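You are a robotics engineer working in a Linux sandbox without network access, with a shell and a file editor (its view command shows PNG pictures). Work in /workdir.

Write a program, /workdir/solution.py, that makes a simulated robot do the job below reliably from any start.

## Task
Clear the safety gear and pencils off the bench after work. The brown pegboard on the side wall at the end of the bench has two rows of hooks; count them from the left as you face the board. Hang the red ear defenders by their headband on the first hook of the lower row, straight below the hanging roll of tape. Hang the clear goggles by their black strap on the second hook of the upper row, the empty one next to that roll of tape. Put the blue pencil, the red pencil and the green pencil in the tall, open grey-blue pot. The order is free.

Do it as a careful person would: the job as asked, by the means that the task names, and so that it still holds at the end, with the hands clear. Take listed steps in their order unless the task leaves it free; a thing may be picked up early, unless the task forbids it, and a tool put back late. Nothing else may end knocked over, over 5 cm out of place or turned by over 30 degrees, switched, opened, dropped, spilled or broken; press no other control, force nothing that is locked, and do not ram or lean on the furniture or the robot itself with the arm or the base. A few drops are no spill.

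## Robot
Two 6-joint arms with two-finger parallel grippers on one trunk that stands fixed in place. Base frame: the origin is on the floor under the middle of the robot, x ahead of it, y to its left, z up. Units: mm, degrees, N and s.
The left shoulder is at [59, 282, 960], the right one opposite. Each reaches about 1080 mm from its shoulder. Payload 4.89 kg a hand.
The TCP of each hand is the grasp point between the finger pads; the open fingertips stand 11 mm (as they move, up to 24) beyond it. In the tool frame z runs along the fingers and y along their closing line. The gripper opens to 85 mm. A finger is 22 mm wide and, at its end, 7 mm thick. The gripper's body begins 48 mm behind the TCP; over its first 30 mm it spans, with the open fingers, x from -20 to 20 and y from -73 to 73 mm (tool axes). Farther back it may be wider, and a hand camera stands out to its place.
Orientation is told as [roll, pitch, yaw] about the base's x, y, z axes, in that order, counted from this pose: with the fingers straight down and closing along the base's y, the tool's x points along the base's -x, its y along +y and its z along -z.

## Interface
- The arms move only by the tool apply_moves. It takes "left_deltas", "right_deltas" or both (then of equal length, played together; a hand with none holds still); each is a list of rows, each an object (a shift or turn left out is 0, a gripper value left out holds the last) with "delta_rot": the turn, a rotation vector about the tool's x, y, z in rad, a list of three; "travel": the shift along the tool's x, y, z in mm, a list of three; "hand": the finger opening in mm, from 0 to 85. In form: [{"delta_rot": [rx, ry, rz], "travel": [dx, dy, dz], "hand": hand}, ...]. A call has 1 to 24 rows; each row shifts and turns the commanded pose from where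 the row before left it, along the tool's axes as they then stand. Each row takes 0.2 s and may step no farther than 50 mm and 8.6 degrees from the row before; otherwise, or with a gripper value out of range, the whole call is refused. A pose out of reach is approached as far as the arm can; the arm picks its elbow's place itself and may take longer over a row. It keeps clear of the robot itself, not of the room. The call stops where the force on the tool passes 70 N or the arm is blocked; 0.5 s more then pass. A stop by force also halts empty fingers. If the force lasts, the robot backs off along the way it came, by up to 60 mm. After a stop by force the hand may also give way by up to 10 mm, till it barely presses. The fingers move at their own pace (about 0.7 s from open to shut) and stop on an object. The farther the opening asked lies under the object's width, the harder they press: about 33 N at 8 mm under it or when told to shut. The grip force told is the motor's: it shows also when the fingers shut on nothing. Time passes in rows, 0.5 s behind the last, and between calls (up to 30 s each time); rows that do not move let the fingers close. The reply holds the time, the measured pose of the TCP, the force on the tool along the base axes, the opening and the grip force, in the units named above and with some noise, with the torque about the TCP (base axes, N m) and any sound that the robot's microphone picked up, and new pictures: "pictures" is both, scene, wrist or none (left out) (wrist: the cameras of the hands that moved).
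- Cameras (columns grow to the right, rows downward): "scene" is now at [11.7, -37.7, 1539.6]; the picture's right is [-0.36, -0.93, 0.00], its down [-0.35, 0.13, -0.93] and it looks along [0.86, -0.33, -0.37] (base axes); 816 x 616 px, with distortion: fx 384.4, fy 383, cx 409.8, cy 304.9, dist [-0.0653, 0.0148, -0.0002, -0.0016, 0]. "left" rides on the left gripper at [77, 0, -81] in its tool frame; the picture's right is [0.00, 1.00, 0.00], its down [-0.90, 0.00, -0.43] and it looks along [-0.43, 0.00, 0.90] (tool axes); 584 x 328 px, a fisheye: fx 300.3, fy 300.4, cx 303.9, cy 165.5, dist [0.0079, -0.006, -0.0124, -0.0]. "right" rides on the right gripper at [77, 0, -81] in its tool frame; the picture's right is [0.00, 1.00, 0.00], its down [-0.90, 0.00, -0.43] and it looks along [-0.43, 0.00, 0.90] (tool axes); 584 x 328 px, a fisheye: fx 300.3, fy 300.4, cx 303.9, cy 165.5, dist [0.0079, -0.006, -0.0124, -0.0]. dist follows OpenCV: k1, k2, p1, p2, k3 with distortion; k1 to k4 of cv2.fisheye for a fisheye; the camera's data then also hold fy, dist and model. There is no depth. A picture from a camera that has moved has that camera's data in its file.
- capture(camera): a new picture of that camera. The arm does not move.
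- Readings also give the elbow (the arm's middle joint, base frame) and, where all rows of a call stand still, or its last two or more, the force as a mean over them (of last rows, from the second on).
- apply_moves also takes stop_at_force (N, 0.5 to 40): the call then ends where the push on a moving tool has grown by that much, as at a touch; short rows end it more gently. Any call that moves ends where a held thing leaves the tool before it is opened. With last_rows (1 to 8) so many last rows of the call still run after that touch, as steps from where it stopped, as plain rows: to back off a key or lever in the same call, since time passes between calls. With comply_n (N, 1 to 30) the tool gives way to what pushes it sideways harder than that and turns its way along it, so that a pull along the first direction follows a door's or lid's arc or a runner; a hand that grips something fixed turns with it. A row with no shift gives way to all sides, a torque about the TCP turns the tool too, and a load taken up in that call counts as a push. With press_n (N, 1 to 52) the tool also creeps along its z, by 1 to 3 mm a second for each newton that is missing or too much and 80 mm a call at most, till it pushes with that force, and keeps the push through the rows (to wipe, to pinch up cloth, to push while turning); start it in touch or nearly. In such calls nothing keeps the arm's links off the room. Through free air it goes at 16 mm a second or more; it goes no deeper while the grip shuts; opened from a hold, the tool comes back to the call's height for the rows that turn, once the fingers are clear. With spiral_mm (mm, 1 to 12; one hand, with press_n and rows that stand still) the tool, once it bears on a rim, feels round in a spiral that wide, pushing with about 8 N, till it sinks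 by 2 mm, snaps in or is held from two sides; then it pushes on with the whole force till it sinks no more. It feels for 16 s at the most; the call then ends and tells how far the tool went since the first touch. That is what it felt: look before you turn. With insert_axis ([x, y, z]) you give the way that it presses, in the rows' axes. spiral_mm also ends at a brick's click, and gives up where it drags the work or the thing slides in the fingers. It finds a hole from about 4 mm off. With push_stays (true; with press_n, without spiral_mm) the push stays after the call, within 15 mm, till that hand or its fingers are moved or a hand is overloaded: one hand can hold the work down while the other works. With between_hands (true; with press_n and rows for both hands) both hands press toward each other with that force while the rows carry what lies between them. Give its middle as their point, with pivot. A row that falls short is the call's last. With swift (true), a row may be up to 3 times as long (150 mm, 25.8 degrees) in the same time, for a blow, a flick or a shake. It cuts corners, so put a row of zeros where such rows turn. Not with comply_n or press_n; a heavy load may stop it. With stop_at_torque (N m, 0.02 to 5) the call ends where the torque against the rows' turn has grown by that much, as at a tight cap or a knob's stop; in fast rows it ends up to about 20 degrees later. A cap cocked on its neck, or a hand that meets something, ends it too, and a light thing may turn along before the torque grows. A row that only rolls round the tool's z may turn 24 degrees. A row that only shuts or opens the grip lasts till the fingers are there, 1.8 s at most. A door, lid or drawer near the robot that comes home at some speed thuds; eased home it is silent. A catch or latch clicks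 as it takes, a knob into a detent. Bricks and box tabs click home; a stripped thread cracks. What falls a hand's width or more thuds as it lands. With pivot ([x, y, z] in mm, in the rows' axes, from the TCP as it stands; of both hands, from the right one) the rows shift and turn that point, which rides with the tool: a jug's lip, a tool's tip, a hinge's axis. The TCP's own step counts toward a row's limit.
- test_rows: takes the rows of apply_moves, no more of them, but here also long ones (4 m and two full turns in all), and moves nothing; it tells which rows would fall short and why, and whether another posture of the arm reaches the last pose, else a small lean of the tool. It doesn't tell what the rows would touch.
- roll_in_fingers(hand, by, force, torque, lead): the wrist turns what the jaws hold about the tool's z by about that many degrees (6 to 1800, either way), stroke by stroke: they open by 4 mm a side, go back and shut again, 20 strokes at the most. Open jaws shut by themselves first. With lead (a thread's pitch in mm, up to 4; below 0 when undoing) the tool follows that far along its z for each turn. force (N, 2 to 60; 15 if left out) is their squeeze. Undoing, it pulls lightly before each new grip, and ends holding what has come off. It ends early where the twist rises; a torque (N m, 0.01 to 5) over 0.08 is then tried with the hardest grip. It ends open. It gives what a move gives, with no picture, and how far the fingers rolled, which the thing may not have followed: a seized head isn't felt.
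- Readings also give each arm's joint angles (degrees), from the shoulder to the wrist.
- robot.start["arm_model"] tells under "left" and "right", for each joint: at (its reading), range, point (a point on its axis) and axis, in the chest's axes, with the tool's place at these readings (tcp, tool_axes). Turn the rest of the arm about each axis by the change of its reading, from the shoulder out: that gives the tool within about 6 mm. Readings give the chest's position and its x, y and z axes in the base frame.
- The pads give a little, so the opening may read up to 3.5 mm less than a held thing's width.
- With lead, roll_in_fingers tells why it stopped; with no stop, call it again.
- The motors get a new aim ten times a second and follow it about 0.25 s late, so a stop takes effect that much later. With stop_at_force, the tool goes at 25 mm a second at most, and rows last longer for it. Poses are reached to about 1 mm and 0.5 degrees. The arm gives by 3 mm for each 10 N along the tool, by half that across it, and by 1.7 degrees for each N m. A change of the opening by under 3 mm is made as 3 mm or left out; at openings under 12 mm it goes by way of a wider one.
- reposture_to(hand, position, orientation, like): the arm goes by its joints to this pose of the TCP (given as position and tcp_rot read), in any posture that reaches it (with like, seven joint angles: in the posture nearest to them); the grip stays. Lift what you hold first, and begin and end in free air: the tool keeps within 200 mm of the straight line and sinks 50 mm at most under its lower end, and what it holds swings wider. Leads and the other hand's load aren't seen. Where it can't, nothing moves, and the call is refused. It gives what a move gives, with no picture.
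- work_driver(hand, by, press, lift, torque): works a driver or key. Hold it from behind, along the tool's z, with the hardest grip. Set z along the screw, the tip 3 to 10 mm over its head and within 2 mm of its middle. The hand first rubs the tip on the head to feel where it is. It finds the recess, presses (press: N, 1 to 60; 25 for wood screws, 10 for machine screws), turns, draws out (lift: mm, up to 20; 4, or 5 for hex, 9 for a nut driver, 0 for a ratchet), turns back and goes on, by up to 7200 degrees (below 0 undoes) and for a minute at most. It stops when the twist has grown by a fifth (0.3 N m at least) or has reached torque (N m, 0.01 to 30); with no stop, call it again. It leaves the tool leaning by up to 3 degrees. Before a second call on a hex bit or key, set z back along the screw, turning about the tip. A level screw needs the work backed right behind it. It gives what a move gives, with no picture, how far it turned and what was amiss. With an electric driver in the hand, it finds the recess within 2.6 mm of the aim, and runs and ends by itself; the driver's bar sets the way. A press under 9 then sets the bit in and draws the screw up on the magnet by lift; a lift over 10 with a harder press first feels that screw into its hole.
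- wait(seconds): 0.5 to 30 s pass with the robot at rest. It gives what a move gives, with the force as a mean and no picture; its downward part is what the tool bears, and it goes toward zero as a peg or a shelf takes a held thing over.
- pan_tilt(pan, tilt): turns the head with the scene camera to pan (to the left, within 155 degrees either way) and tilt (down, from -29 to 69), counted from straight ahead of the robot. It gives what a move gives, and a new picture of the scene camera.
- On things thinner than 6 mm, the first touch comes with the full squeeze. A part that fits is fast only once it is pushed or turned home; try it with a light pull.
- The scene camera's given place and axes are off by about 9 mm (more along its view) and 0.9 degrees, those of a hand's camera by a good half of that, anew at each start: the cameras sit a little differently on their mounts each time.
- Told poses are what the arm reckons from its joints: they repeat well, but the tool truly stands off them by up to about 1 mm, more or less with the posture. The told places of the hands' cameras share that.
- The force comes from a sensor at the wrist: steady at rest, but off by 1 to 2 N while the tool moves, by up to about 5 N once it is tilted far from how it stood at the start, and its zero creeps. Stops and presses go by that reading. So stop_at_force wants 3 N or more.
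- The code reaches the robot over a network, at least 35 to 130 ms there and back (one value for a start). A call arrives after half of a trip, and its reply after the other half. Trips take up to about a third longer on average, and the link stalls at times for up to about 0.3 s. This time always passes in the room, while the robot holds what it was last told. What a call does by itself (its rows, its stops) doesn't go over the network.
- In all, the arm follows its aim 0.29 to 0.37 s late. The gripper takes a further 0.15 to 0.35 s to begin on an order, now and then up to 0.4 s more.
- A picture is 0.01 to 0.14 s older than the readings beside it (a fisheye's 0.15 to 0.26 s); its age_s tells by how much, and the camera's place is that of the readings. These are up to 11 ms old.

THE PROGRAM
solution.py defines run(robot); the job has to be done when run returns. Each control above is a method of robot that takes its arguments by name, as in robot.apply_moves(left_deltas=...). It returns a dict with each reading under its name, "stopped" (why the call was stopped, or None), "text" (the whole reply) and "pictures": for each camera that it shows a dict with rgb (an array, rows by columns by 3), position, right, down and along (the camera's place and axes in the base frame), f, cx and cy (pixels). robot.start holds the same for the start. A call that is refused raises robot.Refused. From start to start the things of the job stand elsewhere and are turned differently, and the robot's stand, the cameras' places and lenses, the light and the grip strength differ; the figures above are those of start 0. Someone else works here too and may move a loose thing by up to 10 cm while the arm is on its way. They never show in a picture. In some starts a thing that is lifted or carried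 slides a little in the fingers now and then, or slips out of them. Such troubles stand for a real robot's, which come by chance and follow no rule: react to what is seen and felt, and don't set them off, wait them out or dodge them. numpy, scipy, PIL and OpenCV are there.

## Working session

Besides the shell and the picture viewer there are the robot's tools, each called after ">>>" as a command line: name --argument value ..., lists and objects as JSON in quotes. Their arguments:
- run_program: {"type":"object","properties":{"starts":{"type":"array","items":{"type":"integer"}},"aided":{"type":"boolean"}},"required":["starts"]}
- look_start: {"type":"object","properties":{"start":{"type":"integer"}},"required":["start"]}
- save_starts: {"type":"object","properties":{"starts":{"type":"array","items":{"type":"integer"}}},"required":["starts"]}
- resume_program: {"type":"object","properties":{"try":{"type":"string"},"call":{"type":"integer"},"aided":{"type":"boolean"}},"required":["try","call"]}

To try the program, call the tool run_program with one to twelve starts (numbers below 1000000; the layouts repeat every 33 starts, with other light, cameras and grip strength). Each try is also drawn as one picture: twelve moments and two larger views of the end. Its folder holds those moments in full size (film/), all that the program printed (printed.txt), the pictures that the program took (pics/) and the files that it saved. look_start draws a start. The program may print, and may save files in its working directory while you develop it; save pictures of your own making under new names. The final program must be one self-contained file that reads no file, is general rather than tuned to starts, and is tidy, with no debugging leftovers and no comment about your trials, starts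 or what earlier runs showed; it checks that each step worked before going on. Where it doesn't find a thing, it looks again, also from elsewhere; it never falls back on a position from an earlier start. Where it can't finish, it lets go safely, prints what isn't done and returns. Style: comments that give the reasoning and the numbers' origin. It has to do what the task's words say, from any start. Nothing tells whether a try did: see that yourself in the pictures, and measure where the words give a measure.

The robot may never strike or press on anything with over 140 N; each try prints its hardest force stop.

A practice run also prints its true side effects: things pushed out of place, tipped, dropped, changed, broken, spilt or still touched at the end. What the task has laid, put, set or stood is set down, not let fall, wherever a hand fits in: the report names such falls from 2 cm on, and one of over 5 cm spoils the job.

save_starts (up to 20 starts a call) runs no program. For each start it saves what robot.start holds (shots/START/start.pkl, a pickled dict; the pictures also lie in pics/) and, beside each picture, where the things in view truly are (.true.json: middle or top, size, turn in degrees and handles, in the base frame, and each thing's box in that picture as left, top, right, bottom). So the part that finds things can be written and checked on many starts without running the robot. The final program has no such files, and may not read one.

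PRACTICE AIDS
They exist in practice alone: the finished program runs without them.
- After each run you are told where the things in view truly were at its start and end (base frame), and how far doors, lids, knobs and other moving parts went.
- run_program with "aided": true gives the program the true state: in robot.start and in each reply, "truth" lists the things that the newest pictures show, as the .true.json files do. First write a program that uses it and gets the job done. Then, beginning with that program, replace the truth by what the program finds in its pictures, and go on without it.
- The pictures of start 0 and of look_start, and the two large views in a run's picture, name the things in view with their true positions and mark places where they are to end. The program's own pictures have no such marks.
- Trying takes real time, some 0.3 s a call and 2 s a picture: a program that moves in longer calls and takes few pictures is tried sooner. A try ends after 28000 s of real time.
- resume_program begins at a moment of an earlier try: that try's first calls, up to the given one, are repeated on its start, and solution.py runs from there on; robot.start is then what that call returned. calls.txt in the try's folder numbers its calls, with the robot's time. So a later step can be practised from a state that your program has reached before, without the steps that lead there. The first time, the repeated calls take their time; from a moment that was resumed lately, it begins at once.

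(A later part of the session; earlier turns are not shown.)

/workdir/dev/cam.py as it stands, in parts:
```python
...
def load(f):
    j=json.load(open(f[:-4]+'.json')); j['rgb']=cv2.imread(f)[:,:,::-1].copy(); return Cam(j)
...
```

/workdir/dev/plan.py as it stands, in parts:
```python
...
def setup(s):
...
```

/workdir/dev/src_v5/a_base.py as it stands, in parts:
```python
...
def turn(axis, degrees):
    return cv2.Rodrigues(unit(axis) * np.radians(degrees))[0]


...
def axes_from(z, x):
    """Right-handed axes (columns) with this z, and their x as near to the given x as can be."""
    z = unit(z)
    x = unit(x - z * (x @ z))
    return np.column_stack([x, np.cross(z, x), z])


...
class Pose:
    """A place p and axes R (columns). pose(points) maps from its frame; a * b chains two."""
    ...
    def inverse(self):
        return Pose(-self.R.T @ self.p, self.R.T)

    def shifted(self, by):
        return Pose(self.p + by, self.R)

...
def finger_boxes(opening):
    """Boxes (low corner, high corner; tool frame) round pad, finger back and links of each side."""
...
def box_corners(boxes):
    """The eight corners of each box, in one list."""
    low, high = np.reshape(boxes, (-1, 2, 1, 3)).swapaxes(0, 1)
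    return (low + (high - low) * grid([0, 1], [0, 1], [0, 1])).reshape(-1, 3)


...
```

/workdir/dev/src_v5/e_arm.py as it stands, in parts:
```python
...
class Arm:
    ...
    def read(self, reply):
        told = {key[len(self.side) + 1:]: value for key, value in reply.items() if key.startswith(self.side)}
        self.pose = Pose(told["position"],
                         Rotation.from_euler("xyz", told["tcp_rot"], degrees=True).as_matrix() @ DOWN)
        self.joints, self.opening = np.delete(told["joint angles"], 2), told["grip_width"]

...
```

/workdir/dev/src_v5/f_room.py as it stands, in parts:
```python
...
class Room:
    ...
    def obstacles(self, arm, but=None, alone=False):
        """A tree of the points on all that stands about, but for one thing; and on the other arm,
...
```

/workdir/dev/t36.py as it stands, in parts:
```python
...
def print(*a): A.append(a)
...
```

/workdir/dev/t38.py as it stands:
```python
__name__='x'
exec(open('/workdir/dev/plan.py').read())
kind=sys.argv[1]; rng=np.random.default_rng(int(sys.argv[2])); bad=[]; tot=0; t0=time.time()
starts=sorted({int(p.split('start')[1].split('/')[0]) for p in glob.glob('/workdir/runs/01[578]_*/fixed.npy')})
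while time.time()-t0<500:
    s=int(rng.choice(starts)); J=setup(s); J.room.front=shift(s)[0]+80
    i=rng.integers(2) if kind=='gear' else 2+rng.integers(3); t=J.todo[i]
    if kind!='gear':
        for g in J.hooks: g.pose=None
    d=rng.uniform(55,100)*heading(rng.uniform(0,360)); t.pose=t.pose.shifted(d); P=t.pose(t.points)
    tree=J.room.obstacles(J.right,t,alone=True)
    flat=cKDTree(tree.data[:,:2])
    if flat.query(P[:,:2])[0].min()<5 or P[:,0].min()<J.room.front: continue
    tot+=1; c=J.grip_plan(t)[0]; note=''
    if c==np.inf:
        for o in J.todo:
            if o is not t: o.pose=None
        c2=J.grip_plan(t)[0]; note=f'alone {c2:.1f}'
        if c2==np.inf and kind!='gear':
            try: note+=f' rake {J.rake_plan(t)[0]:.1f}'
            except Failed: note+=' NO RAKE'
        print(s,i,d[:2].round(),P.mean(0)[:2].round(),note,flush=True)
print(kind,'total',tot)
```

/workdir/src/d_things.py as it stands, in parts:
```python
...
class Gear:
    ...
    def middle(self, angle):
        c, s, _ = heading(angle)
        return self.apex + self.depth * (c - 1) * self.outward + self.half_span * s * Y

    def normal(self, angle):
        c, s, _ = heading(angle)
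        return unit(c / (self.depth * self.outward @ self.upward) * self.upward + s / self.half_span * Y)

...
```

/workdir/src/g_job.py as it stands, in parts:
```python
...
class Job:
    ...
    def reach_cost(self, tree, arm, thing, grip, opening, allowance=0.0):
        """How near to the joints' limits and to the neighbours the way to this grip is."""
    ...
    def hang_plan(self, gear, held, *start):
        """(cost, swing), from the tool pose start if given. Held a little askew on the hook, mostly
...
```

View /workdir/pics/s.png

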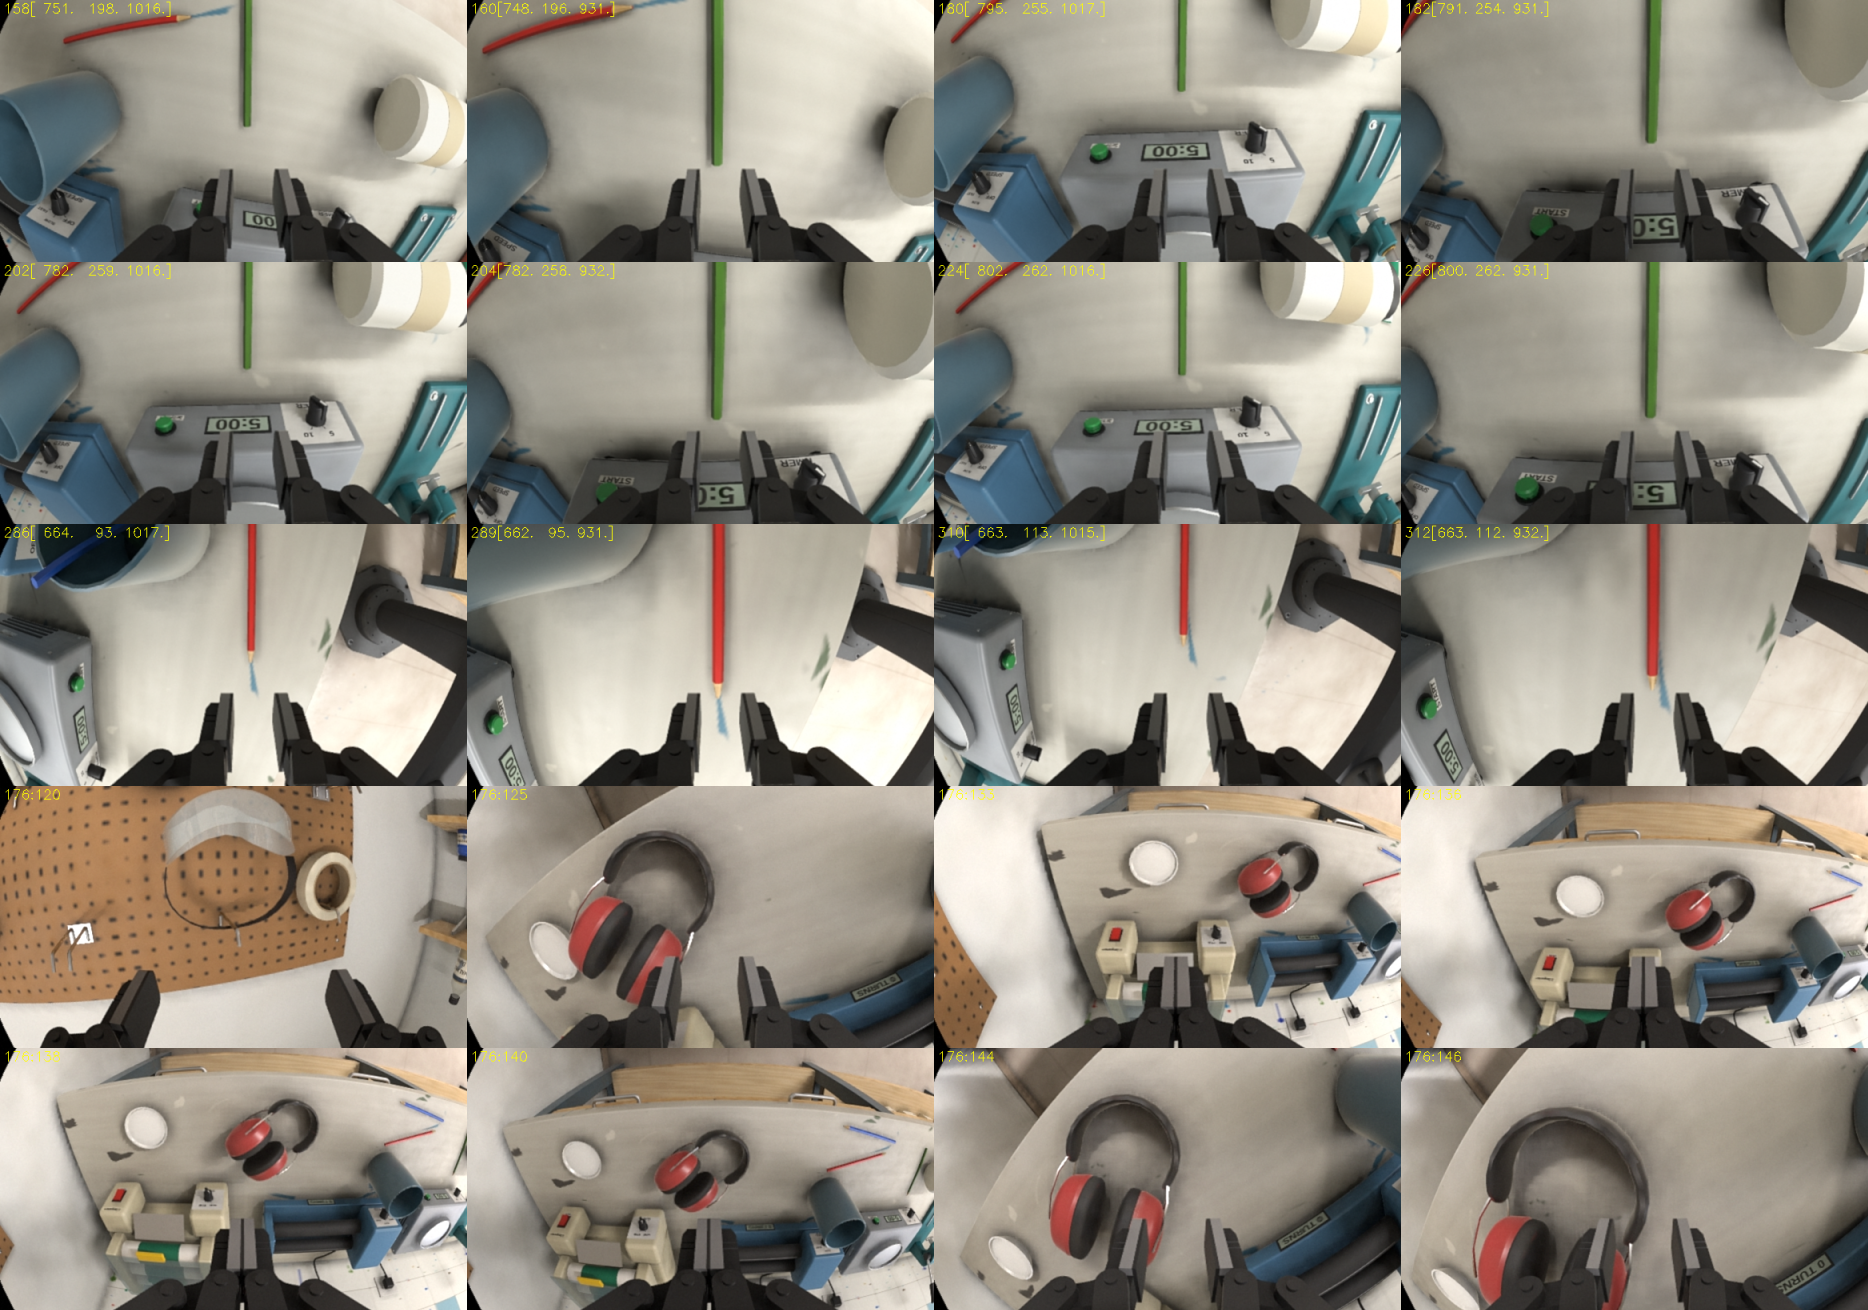

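```bash
cd /workdir; grep -H "left the tool" runs/*/printed.txt | sed 's/runs\///; s/\/printed.txt//; s/the commanded.*//; s/arm was stopped: stopped in//' | cut -c1-130; ls runs | grep -cE '^0(1[5-9]|2)'; python - <<'EOF'
exec(open('/workdir/dev/env.py').read())
import os
for r in sorted(glob.glob('/workdir/runs/0*/rec.pkl')):
    R=pickle.load(open(r,'rb'))
    for n,x in R.items():
        if x.get('stopped') and 'left the tool' in x['stopped']:
            side='left' if 'left_deltas' in x['kw'] else 'right'
            print(r.split('/')[-2],n,x['stack'][-4:-2],x['stopped'][11:17],'z',x[side+'_position'][2],'width before',R[n-1][side+'_grip_width'],'force',R[n-1][side+'_finger_force'],'z grip',R[n-1][side+'_position'][2])
EOF
```

```text
012_start2:   stopped: stopped in row 5 (right hand): the held thing left the tool; 
012_start2:blue pencil: the right  row 5 (right hand): the held thing left the tool; 
014_start2:[448] red pencil: the left  row 10 (left hand): the held thing left the tool; 
015_start35:[75] goggles: the right  row 7 (right hand): the held thing left the tool; 
015_start47:[76] ear defenders: the right  row 12 (right hand): the held thing left the tool; 
015_start51:[215] green pencil: the left  row 13 (left hand): the held thing left the tool; 
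017_start56:[167] blue pencil: the left  row 12 (left hand): the held thing left the tool; 
017_start61:[190] green pencil: the left  row 6 (left hand): the held thing left the tool; 
018_start48:[75] ear defenders: the right  row 8 (right hand): the held thing left the tool; 
018_start48:[212] green pencil: the right  row 9 (right hand): the held thing left the tool; 
018_start50:[135] blue pencil: the left  row 6 (left hand): the held thing left the tool; 
020_start100:blue pencil: the left  row 8 (left hand): the held thing left the tool; 
020_start121:goggles: the right  row 13 (right hand): the held thing left the tool; 
020_start123:green pencil: the left  row 11 (left hand): the held thing left the tool; 
020_start130:blue pencil: the left  row 8 (left hand): the held thing left the tool; 
020_start130:blue pencil: the left  row 14 (left hand): the held thing left the tool; 
020_start130:green pencil: the left  row 7 (left hand): the held thing left the tool; 
022_start160:green pencil: the left  row 5 (left hand): the held thing left the tool; 
022_start160:green pencil: the left  row 9 (left hand): the held thing left the tool; 
022_start162:green pencil: the left  row 8 (left hand): the held thing left the tool; 
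023_start169:green pencil: the left  row 6 (left hand): the held thing left the tool; 
023_start172:green pencil: the left  row 9 (left hand): the held thing left the tool; 
023_start172:green pencil: the left  row 10 (left hand): the held thing left the tool; 
023_start172:red pencil: the left  row 11 (left hand): the held thing left the tool; 
62
014_start2 448 ['stand', 'pick'] row 10 z 947.6 width before 8.0 force 22.4 z grip 875.0
015_start35 75 ['hang', 'pick'] row 7  z 930.1 width before 4.8 force 22.1 z grip 876.9
015_start47 76 ['hang', 'pick'] row 12 z 970.6 width before 10.5 force 40.0 z grip 881.0
015_start51 215 ['stand', 'pick'] row 13 z 966.6 width before 8.5 force 33.7 z grip 876.8
017_start56 167 ['stand', 'pick'] row 12 z 965.2 width before 8.6 force 37.2 z grip 875.9
017_start61 190 ['stand', 'travel'] row 6  z 1013.6 width before 7.7 force 37.2 z grip 965.4
018_start48 75 ['hang', 'pick'] row 8  z 943.4 width before 10.4 force 41.3 z grip 881.3
018_start48 212 ['stand', 'pick'] row 9  z 947.3 width before 8.4 force 41.9 z grip 876.8
018_start50 135 ['stand', 'pick'] row 6  z 915.0 width before 7.6 force 31.7 z grip 875.8
```

>>> run_program --starts '[177,178,180,182,184,186,188,179,185,196]'

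```text
start 177: the program ran to its end; ended at 723 s after 246 calls; force stops 0; side effects: none; picture: runs/024_start177/film.png
truly, at the start (base frame, mm): ear defenders middle [700.0, -370.0, 891.0], turned 90.0 degrees; safety goggles middle [670.0, -183.0, 887.0], turned 21.0 degrees; top second tool board hook top [501.0, -778.0, 1656.0], turned -180.0 degrees; worn pencil middle [625.0, 23.0, 854.0], turned 79.0 degrees; blue brush pot middle [758.0, -3.0, 920.0], turned 16.0 degrees; worn pencil middle [670.0, 50.0, 854.0], turned 90.0 degrees; worn pencil middle [652.0, 294.0, 854.0], turned 16.0 degrees; porcelain mill jar middle [700.0, 404.0, 895.0], turned 90.0 degrees
truly, at the end (base frame, mm): ear defenders middle [678.0, -767.0, 1369.0], turned -172.0 degrees; safety goggles middle [501.0, -767.0, 1580.0], turned -174.0 degrees; top second tool board hook top [501.0, -778.0, 1656.0], turned -180.0 degrees; worn pencil middle [764.0, -4.0, 932.0], turned -128.0 degrees; blue brush pot middle [758.0, -3.0, 920.0], turned 16.0 degrees; worn pencil middle [753.0, -21.0, 939.0], turned -67.0 degrees; worn pencil middle [774.0, -8.0, 936.0], turned 132.0 degrees; g clamp middle [429.0, -812.0, 1377.0], turned -9.0 degrees
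truly, parts that move: three roll mill gap dial turns from 0 (shut) to 60 (open) degrees: 0 at the start, 0 to 0 on the way, 0 at the end; front jar roller turns from 0 (shut) to 360 (open) degrees: 0 at the start, 0 to 0 on the way, 0 at the end; feed roller of the mill turns from 0 (shut) to 360 (open) degrees: 0 at the start, 0 to 0 on the way, 0 at the end; back jar roller turns from 0 (shut) to 360 (open) degrees: 0 at the start, 0 to 0 on the way, 0 at the end; three roll mill run switch turns from -7 (shut) to 7 (open) degrees: -7 at the start, -7 to -7 on the way, -7 at the end; roller guard turns from 0 (shut) to 95 (open) degrees: -0 at the start, -0 to -0 on the way, -0 at the end; middle roller of the mill turns from 0 (shut) to 360 (open) degrees: -0 at the start, -0 to -0 on the way, -0 at the end; sieve shaker start button slides from 0 (shut) to 4 (open) mm: -0 at the start, -0 to -0 on the way, -0 at the end
ear defenders: not where it was last seen
All done.

start 178: the program ran to its end; ended at 690 s after 235 calls; force stops 0; side effects: none; picture: runs/024_start178/film.png
truly, at the start (base frame, mm): ear defenders middle [675.0, -422.0, 891.0], turned 82.0 degrees; bottom left tool board hook top [678.0, -828.0, 1453.0], turned -180.0 degrees; safety goggles middle [682.0, -190.0, 887.0], turned 89.0 degrees; top second tool board hook top [501.0, -828.0, 1656.0], turned -180.0 degrees; worn pencil middle [620.0, 0.0, 854.0], turned 90.0 degrees; blue brush pot middle [796.0, -25.0, 920.0], turned 12.0 degrees; worn pencil middle [666.0, 17.0, 854.0], turned -80.0 degrees; worn pencil middle [703.0, 160.0, 854.0], turned 24.0 degrees; porcelain mill jar middle [700.0, 354.0, 895.0], turned 90.0 degrees
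truly, at the end (base frame, mm): ear defenders middle [677.0, -821.0, 1369.0], turned -173.0 degrees; safety goggles middle [500.0, -823.0, 1579.0], turned -180.0 degrees; top second tool board hook top [501.0, -828.0, 1656.0], turned -180.0 degrees; worn pencil middle [803.0, -9.0, 938.0], turned -141.0 degrees; blue brush pot middle [796.0, -25.0, 920.0], turned 12.0 degrees; worn pencil middle [795.0, -41.0, 933.0], turned 163.0 degrees; worn pencil middle [788.0, -35.0, 932.0], turned 128.0 degrees
truly, parts that move: three roll mill gap dial turns from 0 (shut) to 60 (open) degrees: 0 at the start, 0 to 0 on the way, 0 at the end; front jar roller turns from 0 (shut) to 360 (open) degrees: 0 at the start, 0 to 0 on the way, 0 at the end; back jar roller turns from 0 (shut) to 360 (open) degrees: 0 at the start, 0 to 0 on the way, 0 at the end; feed roller of the mill turns from 0 (shut) to 360 (open) degrees: 0 at the start, 0 to 0 on the way, 0 at the end; roller guard turns from 0 (shut) to 95 (open) degrees: -0 at the start, -0 to -0 on the way, -0 at the end; three roll mill run switch turns from -7 (shut) to 7 (open) degrees: -7 at the start, -7 to -7 on the way, -7 at the end; middle roller of the mill turns from 0 (shut) to 360 (open) degrees: -0 at the start, -0 to -0 on the way, -0 at the end; sieve shaker timer dial turns from 0 (shut) to 60 (open) degrees: 0 at the start, 0 to 0 on the way, 0 at the end
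goggles: not where it was last seen
All done.

start 180: the program ran to its end; ended at 699 s after 237 calls; force stops 0; side effects: none; picture: runs/024_start180/film.png
truly, at the start (base frame, mm): ear defenders middle [750.0, -420.0, 891.0], turned 90.0 degrees; bottom left tool board hook top [728.0, -828.0, 1453.0], turned -180.0 degrees; safety goggles middle [710.0, -229.0, 887.0], turned 13.0 degrees; top second tool board hook top [551.0, -828.0, 1656.0], turned -180.0 degrees; worn pencil middle [670.0, 0.0, 854.0], turned 90.0 degrees; blue brush pot middle [831.0, -4.0, 920.0], turned -160.0 degrees; worn pencil middle [644.0, 97.0, 854.0], turned -86.0 degrees; worn pencil middle [787.0, 167.0, 854.0], turned 167.0 degrees; porcelain mill jar middle [750.0, 354.0, 895.0], turned 90.0 degrees
truly, at the end (base frame, mm): ear defenders middle [728.0, -822.0, 1369.0], turned -173.0 degrees; safety goggles middle [550.0, -824.0, 1579.0], turned -179.0 degrees; top second tool board hook top [551.0, -828.0, 1656.0], turned -180.0 degrees; worn pencil middle [837.0, -5.0, 931.0], turned -129.0 degrees; blue brush pot middle [831.0, -4.0, 920.0], turned -160.0 degrees; worn pencil middle [849.0, -10.0, 937.0], turned 129.0 degrees; worn pencil middle [839.0, 12.0, 939.0], turned 49.0 degrees
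truly, parts that move: three roll mill gap dial turns from 0 (shut) to 60 (open) degrees: 0 at the start, 0 to 0 on the way, 0 at the end; jar mill speed dial turns from 0 (shut) to 120 (open) degrees: 0 at the start, 0 to 0 on the way, 0 at the end; front jar roller turns from 0 (shut) to 360 (open) degrees: 0 at the start, 0 to 0 on the way, 0 at the end; feed roller of the mill turns from 0 (shut) to 360 (open) degrees: 0 at the start, 0 to 0 on the way, 0 at the end; sieve shaker timer dial turns from 0 (shut) to 60 (open) degrees: 0 at the start, 0 to 0 on the way, 0 at the end; sieve shaker start button slides from 0 (shut) to 4 (open) mm: -0 at the start, -0 to -0 on the way, -0 at the end; shaker deck slides from -4 (shut) to 4 (open) mm: 0 at the start, 0 to 0 on the way, 0 at the end; roller guard turns from 0 (shut) to 95 (open) degrees: -0 at the start, -0 to -0 on the way, -0 at the end
ear defenders: not where it was last seen
All done.

start 182: the program ran to its end; ended at 685 s after 238 calls; force stops 0; side effects: none; picture: runs/024_start182/film.png
truly, at the start (base frame, mm): ear defenders middle [700.0, -370.0, 891.0], turned 90.0 degrees; safety goggles middle [710.0, -180.0, 887.0], turned 90.0 degrees; top second tool board hook top [501.0, -778.0, 1656.0], turned -180.0 degrees; worn pencil middle [637.0, 89.0, 854.0], turned -77.0 degrees; blue brush pot middle [803.0, 13.0, 920.0], turned 166.0 degrees; worn pencil middle [698.0, 10.0, 854.0], turned -81.0 degrees; worn pencil middle [719.0, 217.0, 854.0], turned -168.0 degrees; porcelain mill jar middle [700.0, 404.0, 895.0], turned 90.0 degrees
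truly, at the end (base frame, mm): ear defenders middle [678.0, -771.0, 1369.0], turned -165.0 degrees; safety goggles middle [501.0, -770.0, 1579.0], turned -178.0 degrees; top second tool board hook top [501.0, -778.0, 1656.0], turned -180.0 degrees; worn pencil middle [819.0, 5.0, 937.0], turned 124.0 degrees; blue brush pot middle [803.0, 13.0, 920.0], turned 166.0 degrees; worn pencil middle [806.0, -4.0, 937.0], turned 135.0 degrees; worn pencil middle [809.0, 3.0, 939.0], turned 129.0 degrees; g clamp middle [429.0, -812.0, 1377.0], turned -9.0 degrees
truly, parts that move: three roll mill gap dial turns from 0 (shut) to 60 (open) degrees: 0 at the start, 0 to 0 on the way, 0 at the end; front jar roller turns from 0 (shut) to 360 (open) degrees: 0 at the start, 0 to 0 on the way, 0 at the end; feed roller of the mill turns from 0 (shut) to 360 (open) degrees: 0 at the start, 0 to 0 on the way, 0 at the end; back jar roller turns from 0 (shut) to 360 (open) degrees: 0 at the start, 0 to 0 on the way, 0 at the end; three roll mill run switch turns from -7 (shut) to 7 (open) degrees: -7 at the start, -7 to -7 on the way, -7 at the end; roller guard turns from 0 (shut) to 95 (open) degrees: -0 at the start, -0 to -0 on the way, -0 at the end; middle roller of the mill turns from 0 (shut) to 360 (open) degrees: -0 at the start, -0 to -0 on the way, -0 at the end; sieve shaker start button slides from 0 (shut) to 4 (open) mm: -0 at the start, -0 to -0 on the way, -0 at the end
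ear defenders: not where it was last seen
All done.

start 184: the program ran to its end; ended at 697 s after 229 calls; force stops 0; side effects: none; picture: runs/024_start184/film.png
truly, at the start (base frame, mm): ear defenders middle [750.0, -370.0, 891.0], turned 90.0 degrees; safety goggles middle [704.0, -182.0, 887.0], turned -163.0 degrees; top second tool board hook top [551.0, -778.0, 1656.0], turned -180.0 degrees; worn pencil middle [759.0, 183.0, 854.0], turned -163.0 degrees; blue brush pot middle [856.0, 41.0, 920.0], turned -180.0 degrees; worn pencil middle [698.0, -10.0, 854.0], turned 35.0 degrees; worn pencil middle [751.0, 260.0, 854.0], turned 19.0 degrees; porcelain mill jar middle [750.0, 404.0, 895.0], turned 90.0 degrees
truly, at the end (base frame, mm): ear defenders middle [727.0, -768.0, 1369.0], turned -170.0 degrees; safety goggles middle [551.0, -772.0, 1579.0], turned 180.0 degrees; top second tool board hook top [551.0, -778.0, 1656.0], turned -180.0 degrees; worn pencil middle [858.0, 31.0, 938.0], turned -49.0 degrees; blue brush pot middle [856.0, 41.0, 920.0], turned -180.0 degrees; worn pencil middle [847.0, 28.0, 933.0], turned 136.0 degrees; worn pencil middle [866.0, 33.0, 936.0], turned 128.0 degrees; cross screwdriver middle [245.0, -781.0, 1360.0], turned -132.0 degrees; g clamp middle [479.0, -812.0, 1377.0], turned -9.0 degrees
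truly, parts that move: three roll mill gap dial turns from 0 (shut) to 60 (open) degrees: 0 at the start, 0 to 0 on the way, 0 at the end; front jar roller turns from 0 (shut) to 360 (open) degrees: 0 at the start, 0 to 0 on the way, 0 at the end; feed roller of the mill turns from 0 (shut) to 360 (open) degrees: 0 at the start, 0 to 0 on the way, 0 at the end; three roll mill run switch turns from -7 (shut) to 7 (open) degrees: -7 at the start, -7 to -7 on the way, -7 at the end; roller guard turns from 0 (shut) to 95 (open) degrees: -0 at the start, -0 to -0 on the way, -0 at the end; sieve shaker start button slides from 0 (shut) to 4 (open) mm: -0 at the start, -0 to -0 on the way, -0 at the end; sieve shaker timer dial turns from 0 (shut) to 60 (open) degrees: 0 at the start, 0 to 0 on the way, 0 at the end; shaker deck slides from -4 (shut) to 4 (open) mm: 0 at the start, 0 to 0 on the way, 0 at the end
All done.

start 186: the program ran to its end; ended at 716 s after 246 calls; force stops 0; side effects: none; picture: runs/024_start186/film.png
truly, at the start (base frame, mm): ear defenders middle [693.0, -434.0, 891.0], turned 112.0 degrees; safety goggles middle [641.0, -224.0, 887.0], turned 7.0 degrees; top second tool board hook top [501.0, -828.0, 1656.0], turned -180.0 degrees; worn pencil middle [620.0, 0.0, 854.0], turned 90.0 degrees; blue brush pot middle [719.0, -29.0, 920.0], turned -77.0 degrees; worn pencil middle [682.0, 140.0, 854.0], turned 84.0 degrees; worn pencil middle [750.0, 140.0, 854.0], turned 90.0 degrees; porcelain mill jar middle [700.0, 354.0, 895.0], turned 90.0 degrees
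truly, at the end (base frame, mm): ear defenders middle [678.0, -819.0, 1369.0], turned -167.0 degrees; safety goggles middle [500.0, -817.0, 1579.0], turned -179.0 degrees; top second tool board hook top [501.0, -828.0, 1656.0], turned -180.0 degrees; worn pencil middle [724.0, -32.0, 934.0], turned -48.0 degrees; blue brush pot middle [719.0, -29.0, 920.0], turned -77.0 degrees; worn pencil middle [733.0, -25.0, 935.0], turned -54.0 degrees; worn pencil middle [723.0, -45.0, 938.0], turned -44.0 degrees
truly, parts that move: jar mill speed dial turns from 0 (shut) to 120 (open) degrees: 0 at the start, 0 to 0 on the way, 0 at the end; three roll mill gap dial turns from 0 (shut) to 60 (open) degrees: 0 at the start, 0 to 0 on the way, 0 at the end; front jar roller turns from 0 (shut) to 360 (open) degrees: 0 at the start, 0 to 0 on the way, 0 at the end; back jar roller turns from 0 (shut) to 360 (open) degrees: 0 at the start, 0 to 0 on the way, 0 at the end; feed roller of the mill turns from 0 (shut) to 360 (open) degrees: 0 at the start, 0 to 0 on the way, 0 at the end; roller guard turns from 0 (shut) to 95 (open) degrees: -0 at the start, -0 to -0 on the way, -0 at the end; three roll mill run switch turns from -7 (shut) to 7 (open) degrees: -7 at the start, -7 to -7 on the way, -7 at the end; middle roller of the mill turns from 0 (shut) to 360 (open) degrees: -0 at the start, -0 to -0 on the way, -0 at the end
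ear defenders: not where it was last seen
All done.

start 188: the program ran to its end; ended at 660 s after 224 calls; force stops 0; side effects: none; picture: runs/024_start188/film.png
truly, at the start (base frame, mm): ear defenders middle [700.0, -370.0, 891.0], turned 90.0 degrees; safety goggles middle [642.0, -185.0, 887.0], turned -11.0 degrees; top second tool board hook top [501.0, -778.0, 1656.0], turned -180.0 degrees; worn pencil middle [618.0, 101.0, 854.0], turned 78.0 degrees; blue brush pot middle [780.0, 0.0, 920.0], turned 90.0 degrees; worn pencil middle [670.0, 50.0, 854.0], turned 90.0 degrees; worn pencil middle [799.0, 161.0, 854.0], turned -69.0 degrees; porcelain mill jar middle [700.0, 404.0, 895.0], turned 90.0 degrees
truly, at the end (base frame, mm): ear defenders middle [679.0, -766.0, 1369.0], turned -171.0 degrees; safety goggles middle [500.0, -769.0, 1579.0], turned 180.0 degrees; top second tool board hook top [501.0, -778.0, 1656.0], turned -180.0 degrees; worn pencil middle [780.0, -20.0, 937.0], turned 134.0 degrees; blue brush pot middle [780.0, 0.0, 920.0], turned 90.0 degrees; worn pencil middle [787.0, -15.0, 938.0], turned -47.0 degrees; worn pencil middle [787.0, 2.0, 932.0], turned 128.0 degrees; g clamp middle [429.0, -812.0, 1377.0], turned -9.0 degrees; cross screwdriver middle [195.0, -781.0, 1360.0], turned -132.0 degrees
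truly, parts that move: three roll mill gap dial turns from 0 (shut) to 60 (open) degrees: 0 at the start, 0 to 0 on the way, 0 at the end; front jar roller turns from 0 (shut) to 360 (open) degrees: 0 at the start, 0 to 0 on the way, 0 at the end; feed roller of the mill turns from 0 (shut) to 360 (open) degrees: 0 at the start, 0 to 0 on the way, 0 at the end; back jar roller turns from 0 (shut) to 360 (open) degrees: 0 at the start, 0 to 0 on the way, 0 at the end; jar mill speed dial turns from 0 (shut) to 120 (open) degrees: 0 at the start, 0 to 0 on the way, 0 at the end; three roll mill run switch turns from -7 (shut) to 7 (open) degrees: -7 at the start, -7 to -7 on the way, -7 at the end; roller guard turns from 0 (shut) to 95 (open) degrees: -0 at the start, -0 to -0 on the way, -0 at the end; middle roller of the mill turns from 0 (shut) to 360 (open) degrees: -0 at the start, -0 to -0 on the way, -0 at the end
All done.

start 179: the program ran to its end; ended at 717 s after 242 calls; force stops 0; side effects: none; picture: runs/024_start179/film.png
truly, at the start (base frame, mm): ear defenders middle [694.0, -386.0, 891.0], turned -179.0 degrees; safety goggles middle [728.0, -164.0, 887.0], turned 5.0 degrees; top second tool board hook top [501.0, -778.0, 1656.0], turned -180.0 degrees; worn pencil middle [620.0, 50.0, 854.0], turned 90.0 degrees; blue brush pot middle [752.0, 37.0, 920.0], turned -103.0 degrees; worn pencil middle [670.0, 50.0, 854.0], turned 90.0 degrees; worn pencil middle [805.0, 203.0, 854.0], turned 73.0 degrees; porcelain mill jar middle [700.0, 404.0, 895.0], turned 90.0 degrees
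truly, at the end (base frame, mm): ear defenders middle [680.0, -770.0, 1368.0], turned -170.0 degrees; safety goggles middle [499.0, -771.0, 1579.0], turned -175.0 degrees; top second tool board hook top [501.0, -778.0, 1656.0], turned -180.0 degrees; worn pencil middle [765.0, 47.0, 937.0], turned -139.0 degrees; blue brush pot middle [752.0, 37.0, 920.0], turned -103.0 degrees; worn pencil middle [749.0, 20.0, 937.0], turned -47.0 degrees; worn pencil middle [752.0, 34.0, 931.0], turned 133.0 degrees; g clamp middle [429.0, -812.0, 1377.0], turned -9.0 degrees
truly, parts that move: three roll mill gap dial turns from 0 (shut) to 60 (open) degrees: 0 at the start, 0 to 0 on the way, 0 at the end; front jar roller turns from 0 (shut) to 360 (open) degrees: 0 at the start, 0 to 0 on the way, 0 at the end; jar mill speed dial turns from 0 (shut) to 120 (open) degrees: 0 at the start, 0 to 0 on the way, 0 at the end; feed roller of the mill turns from 0 (shut) to 360 (open) degrees: 0 at the start, 0 to 0 on the way, 0 at the end; back jar roller turns from 0 (shut) to 360 (open) degrees: 0 at the start, 0 to 0 on the way, 0 at the end; three roll mill run switch turns from -7 (shut) to 7 (open) degrees: -7 at the start, -7 to -7 on the way, -7 at the end; roller guard turns from 0 (shut) to 95 (open) degrees: -0 at the start, -0 to -0 on the way, -0 at the end; middle roller of the mill turns from 0 (shut) to 360 (open) degrees: -0 at the start, -0 to -0 on the way, -0 at the end
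All done.

start 185: the program ran to its end; ended at 784 s after 261 calls; force stops 0; side effects: none; picture: runs/024_start185/film.png
truly, at the start (base frame, mm): ear defenders middle [700.0, -370.0, 891.0], turned 90.0 degrees; safety goggles middle [736.0, -181.0, 887.0], turned -98.0 degrees; top second tool board hook top [501.0, -778.0, 1656.0], turned -180.0 degrees; worn pencil middle [597.0, 39.0, 854.0], turned 91.0 degrees; blue brush pot middle [780.0, 0.0, 920.0], turned 90.0 degrees; worn pencil middle [733.0, 131.0, 854.0], turned 131.0 degrees; worn pencil middle [819.0, 208.0, 854.0], turned 96.0 degrees; porcelain mill jar middle [700.0, 404.0, 895.0], turned 90.0 degrees
truly, at the end (base frame, mm): ear defenders middle [677.0, -772.0, 1369.0], turned -166.0 degrees; safety goggles middle [500.0, -771.0, 1579.0], turned -174.0 degrees; top second tool board hook top [501.0, -778.0, 1656.0], turned -180.0 degrees; worn pencil middle [792.0, 12.0, 937.0], turned -145.0 degrees; blue brush pot middle [780.0, 0.0, 920.0], turned 90.0 degrees; worn pencil middle [775.0, -14.0, 933.0], turned 151.0 degrees; worn pencil middle [784.0, -4.0, 933.0], turned -38.0 degrees; g clamp middle [429.0, -812.0, 1377.0], turned -9.0 degrees
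truly, parts that move: three roll mill gap dial turns from 0 (shut) to 60 (open) degrees: 0 at the start, 0 to 0 on the way, 0 at the end; front jar roller turns from 0 (shut) to 360 (open) degrees: 0 at the start, 0 to 0 on the way, 0 at the end; feed roller of the mill turns from 0 (shut) to 360 (open) degrees: 0 at the start, 0 to 0 on the way, 0 at the end; back jar roller turns from 0 (shut) to 360 (open) degrees: 0 at the start, 0 to 0 on the way, 0 at the end; three roll mill run switch turns from -7 (shut) to 7 (open) degrees: -7 at the start, -7 to -7 on the way, -7 at the end; roller guard turns from 0 (shut) to 95 (open) degrees: -0 at the start, -0 to -0 on the way, -0 at the end; middle roller of the mill turns from 0 (shut) to 360 (open) degrees: -0 at the start, -0 to -0 on the way, -0 at the end; sieve shaker start button slides from 0 (shut) to 4 (open) mm: -0 at the start, -0 to -0 on the way, -0 at the end
red pencil: the grip has missed the red pencil
All done.

start 196: the program ran to its end; ended at 661 s after 222 calls; force stops 0; side effects: none; picture: runs/024_start196/film.png
truly, at the start (base frame, mm): ear defenders middle [722.0, -394.0, 891.0], turned -178.0 degrees; safety goggles middle [662.0, -159.0, 887.0], turned 86.0 degrees; top second tool board hook top [500.0, -778.0, 1656.0], turned -180.0 degrees; worn pencil middle [617.0, 233.0, 854.0], turned -103.0 degrees; blue brush pot middle [801.0, 7.0, 920.0], turned -101.0 degrees; worn pencil middle [608.0, 18.0, 854.0], turned -125.0 degrees; worn pencil middle [715.0, 181.0, 854.0], turned 108.0 degrees; porcelain mill jar middle [700.0, 404.0, 895.0], turned 90.0 degrees
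truly, at the end (base frame, mm): ear defenders middle [681.0, -772.0, 1368.0], turned -172.0 degrees; safety goggles middle [502.0, -769.0, 1579.0], turned 177.0 degrees; top second tool board hook top [500.0, -778.0, 1656.0], turned -180.0 degrees; worn pencil middle [802.0, -12.0, 937.0], turned 133.0 degrees; blue brush pot middle [801.0, 7.0, 920.0], turned -101.0 degrees; worn pencil middle [809.0, 8.0, 931.0], turned 119.0 degrees; worn pencil middle [805.0, -5.0, 941.0], turned -51.0 degrees; g clamp middle [429.0, -812.0, 1377.0], turned -9.0 degrees
truly, parts that move: three roll mill gap dial turns from 0 (shut) to 60 (open) degrees: 0 at the start, 0 to 0 on the way, 0 at the end; front jar roller turns from 0 (shut) to 360 (open) degrees: 0 at the start, 0 to 0 on the way, 0 at the end; feed roller of the mill turns from 0 (shut) to 360 (open) degrees: 0 at the start, 0 to 0 on the way, 0 at the end; back jar roller turns from 0 (shut) to 360 (open) degrees: 0 at the start, 0 to 0 on the way, 0 at the end; three roll mill run switch turns from -7 (shut) to 7 (open) degrees: -7 at the start, -7 to -7 on the way, -7 at the end; roller guard turns from 0 (shut) to 95 (open) degrees: -0 at the start, -0 to -0 on the way, -0 at the end; middle roller of the mill turns from 0 (shut) to 360 (open) degrees: -0 at the start, -0 to -0 on the way, -0 at the end; sieve shaker start button slides from 0 (shut) to 4 (open) mm: -0 at the start, -0 to -0 on the way, -0 at the end
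All done.
```

```bash
cd /workdir; (python dev/t38.py gear 11 > /tmp/mc_gear.txt 2>&1 &); python dev/t38.py pencil 12 > /tmp/mc_pen.txt 2>&1; sleep 15; cat /tmp/mc_gear.txt; cat /tmp/mc_pen.txt
```

```text
47 1 [44. 51.] [ 772. -120.] alone inf
57 1 [57. 64.] [ 744. -119.] alone inf
47 1 [41. 61.] [ 770. -110.] alone inf
47 1 [50. 58.] [ 778. -113.] alone inf
57 1 [70. 69.] [ 757. -114.] alone inf
42 1 [-17.  78.] [ 738. -179.] alone inf
57 1 [71. 32.] [ 758. -151.] alone inf
42 1 [-8. 76.] [ 747. -181.] alone inf
47 1 [40. 67.] [ 769. -104.] alone inf
57 1 [70. 44.] [ 757. -139.] alone inf
gear total 605
54 4 [ 70. -66.] [820.  74.] alone inf rake 10.4
60 2 [-43. -36.] [760.  40.] alone inf rake 3.3
56 4 [ 13. -69.] [812.  92.] alone inf rake 5.0
37 3 [74. 21.] [757. 138.] alone inf rake 2.6
37 2 [90. 22.] [710.  72.] alone 1.5
54 4 [ 47. -86.] [797.  54.] alone inf rake 6.3
41 3 [ 61. -35.] [774.  33.] alone inf rake 3.2
46 3 [ 69. -46.] [735. -29.] alone inf rake 3.6
37 3 [ 54. -58.] [737.  59.] alone inf rake 3.8
54 4 [44. 68.] [794. 208.] alone inf rake 2.1
52 4 [-17. -68.] [734. 192.] alone 0.6
52 4 [ 28. -50.] [779. 210.] alone 0.6
47 2 [72. 28.] [692.  78.] alone inf rake 3.8
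63 2 [ 60. -63.] [789.  73.] alone inf rake 3.4
54 4 [26. 54.] [776. 194.] alone inf rake 2.1
96 4 [-45.  77.] [767. 293.] alone inf rake 7.5
50 3 [ 47. -36.] [745. -26.] alone inf rake 3.9
96 2 [ 41. -84.] [770.  52.] alone inf rake 2.5
52 2 [-13.  96.] [746. 279.] alone 1.3
96 4 [-45.  33.] [767. 249.] alone inf rake 7.1
62 2 [59. 29.] [692. 304.] alone inf rake 2.7
61 3 [38. 56.] [708. 106.] alone inf rake 3.5
54 4 [ 37. -81.] [787.  59.] alone inf rake 6.1
63 4 [-45.  56.] [767. 272.] alone inf rake 8.2
48 2 [99.  7.] [769.   7.] alone inf rake 3.3
54 4 [ 46. -54.] [796.  86.] alone inf rake 4.0
47 2 [ 66. -17.] [686.  33.] alone inf rake 3.1
54 4 [ 54. -12.] [804. 128.] alone inf rake 3.2
46 3 [ 74. -60.] [740. -43.] alone inf rake 3.7
96 3 [ 79. -38.] [700. -18.] alone 0.9
41 3 [68.  6.] [781.  74.] alone inf rake 3.6
41 3 [71. 10.] [784.  78.] alone inf rake 3.8
63 2 [ 58. -56.] [787.  80.] alone inf rake 3.5
96 4 [-40.  69.] [772. 285.] alone inf rake 6.4
54 4 [ 62. -69.] [812.  71.] alone inf rake 9.1
48 2 [ 94. -13.] [764. -13.] alone inf rake 2.8
39 4 [-53.  28.] [742. 297.] alone inf rake 2.4
49 4 [36. 59.] [624. 363.] alone inf NO RAKE
62 3 [61. 65.] [756. 223.] alone 1.2
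96 4 [-22. -73.] [790. 143.] alone inf rake 2.3
42 4 [-15.  76.] [759. 225.] alone 1.4
40 3 [ 49. -65.] [725. -29.] alone inf rake 3.1
63 2 [ 57. -70.] [786.  66.] alone inf rake 3.5
63 4 [-32.  73.] [780. 289.] alone inf rake 4.7
38 4 [12. 95.] [823. 304.] alone inf rake 4.6
48 4 [12. 56.] [799. 223.] alone inf rake 3.6
46 3 [ 65. -40.] [731. -23.] alone inf rake 3.2
63 4 [-42.  88.] [770. 304.] alone inf rake 5.5
60 4 [-19. -68.] [780. 316.] alone inf rake 1.6
47 2 [ 68. -22.] [688.  28.] alone inf rake 3.2
pencil total 698
```

```bash
cd /workdir; cat > dev/t59.py <<'EOF'
__name__='x'
exec(open('/workdir/dev/plan.py').read())
cases=[(47,44,51),(57,57,64),(47,41,61),(47,50,58),(57,70,69),(42,-17,78),(57,71,32),(42,-8,76),(47,40,67),(57,70,44)]
def grips(self,holds,leans,rolls=(0,)):
    for side,angle,lean,roll in itertools.product((-1,1),holds,leans,rolls):
        to_apex=-side*np.cross(self.across,self.normal(side*angle))
        R=axes_from(-self.across,to_apex)@turn(Z,roll)@turn(Y,lean)
        grip=Pose(self.middle(side*angle)-6*R[:,2],R)
        lowest=min(grip(box_corners(finger_boxes(o)))[:,2].min() for o in (0,30))
        yield grip.shifted(max(0,3-lowest)*self.across),22,(side*angle,lean,roll)
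for s,dx,dy in cases:
    J=setup(s); g=J.todo[1]; J.todo[0].pose=None
    for p in J.pencils: p.pose=None
    g.pose=g.pose.shifted([dx,dy,0]); tree=J.room.obstacles(J.right,g,alone=True)
    out=[]
    for G,o,k in grips(g,(30,42,52,64,76,88),(-48,-36,-24,-12,0,12,24,36,48),(0,180)):
        c=J.reach_cost(tree,J.right,g,G,o)
        if c<np.inf: out.append((round(float(c),1),round(float(J.hang_plan(g,G.inverse())[0]),1),k))
    out.sort(key=lambda v:v[0]+v[1])
    print(s,'apex-pot',round(np.linalg.norm((g.pose.p-J.pot.pose.p)[:2])-50),len(out),[v for v in out if v[1]<np.inf][:5],'| not hangable',[v for v in sorted(out) if v[1]==np.inf][:2],flush=True)
EOF
python dev/t59.py
```

```text
47 apex-pot 23 12 [(0.8, 1.6, (88, 12, 180)), (0.8, 1.7, (76, 0, 180)), (1.1, 1.6, (64, 0, 180)), (1.1, 1.7, (88, 0, 180)), (0.9, 3.3, (64, -12, 180))] | not hangable [(1.1, inf, (42, -24, 180)), (1.6, inf, (30, -24, 180))]
57 apex-pot 56 4 [(2.6, 0.9, (-88, 0, 180)), (2.1, 1.8, (88, 0, 180)), (2.5, 1.9, (76, -12, 180)), (2.7, 3.3, (64, -12, 180))] | not hangable []
47 apex-pot 13 10 [(0.9, 1.7, (76, 0, 180)), (1.0, 1.6, (88, 12, 180)), (1.2, 1.7, (88, 0, 180)), (0.9, 3.3, (64, -12, 180)), (2.5, 1.9, (76, -12, 180))] | not hangable [(1.1, inf, (42, -24, 180)), (2.3, inf, (52, -24, 180))]
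47 apex-pot 18 8 [(0.9, 1.7, (76, 0, 180)), (1.1, 1.7, (88, 0, 180)), (2.0, 1.6, (88, 12, 180)), (0.9, 3.3, (64, -12, 180)), (2.5, 1.9, (76, -12, 180))] | not hangable [(1.1, inf, (42, -24, 180)), (2.2, inf, (52, -24, 180))]
57 apex-pot 56 0 [] | not hangable []
42 apex-pot 8 15 [(1.0, 0.3, (-88, 0, 180)), (0.7, 1.0, (88, 12, 180)), (0.8, 1.1, (76, 0, 180)), (1.7, 0.3, (-88, 12, 180)), (1.0, 1.1, (88, 0, 180))] | not hangable []
57 apex-pot 90 12 [(1.3, 1.1, (76, 12, 180)), (0.9, 1.7, (76, 0, 180)), (1.1, 1.6, (64, 0, 180)), (1.2, 1.8, (88, 0, 180)), (2.0, 1.1, (76, -12, 0))] | not hangable [(2.2, inf, (52, -24, 180)), (3.2, inf, (52, 24, 0))]
42 apex-pot 10 9 [(1.8, 0.3, (-88, 0, 180)), (1.0, 1.1, (88, 0, 180)), (0.8, 1.7, (64, -12, 180)), (1.7, 1.1, (76, 0, 180)), (2.4, 1.0, (88, 12, 180))] | not hangable []
47 apex-pot 7 10 [(1.2, 1.7, (88, 0, 180)), (1.3, 1.6, (88, 12, 180)), (1.4, 1.7, (76, 0, 180)), (0.9, 3.3, (64, -12, 180)), (2.5, 1.9, (76, -12, 180))] | not hangable [(1.4, inf, (42, -24, 180)), (2.3, inf, (52, -24, 180))]
57 apex-pot 79 4 [(1.2, 1.7, (76, 0, 180)), (1.2, 1.8, (88, 0, 180)), (1.0, 3.3, (64, -12, 180)), (2.5, 1.9, (76, -12, 180))] | not hangable []
```

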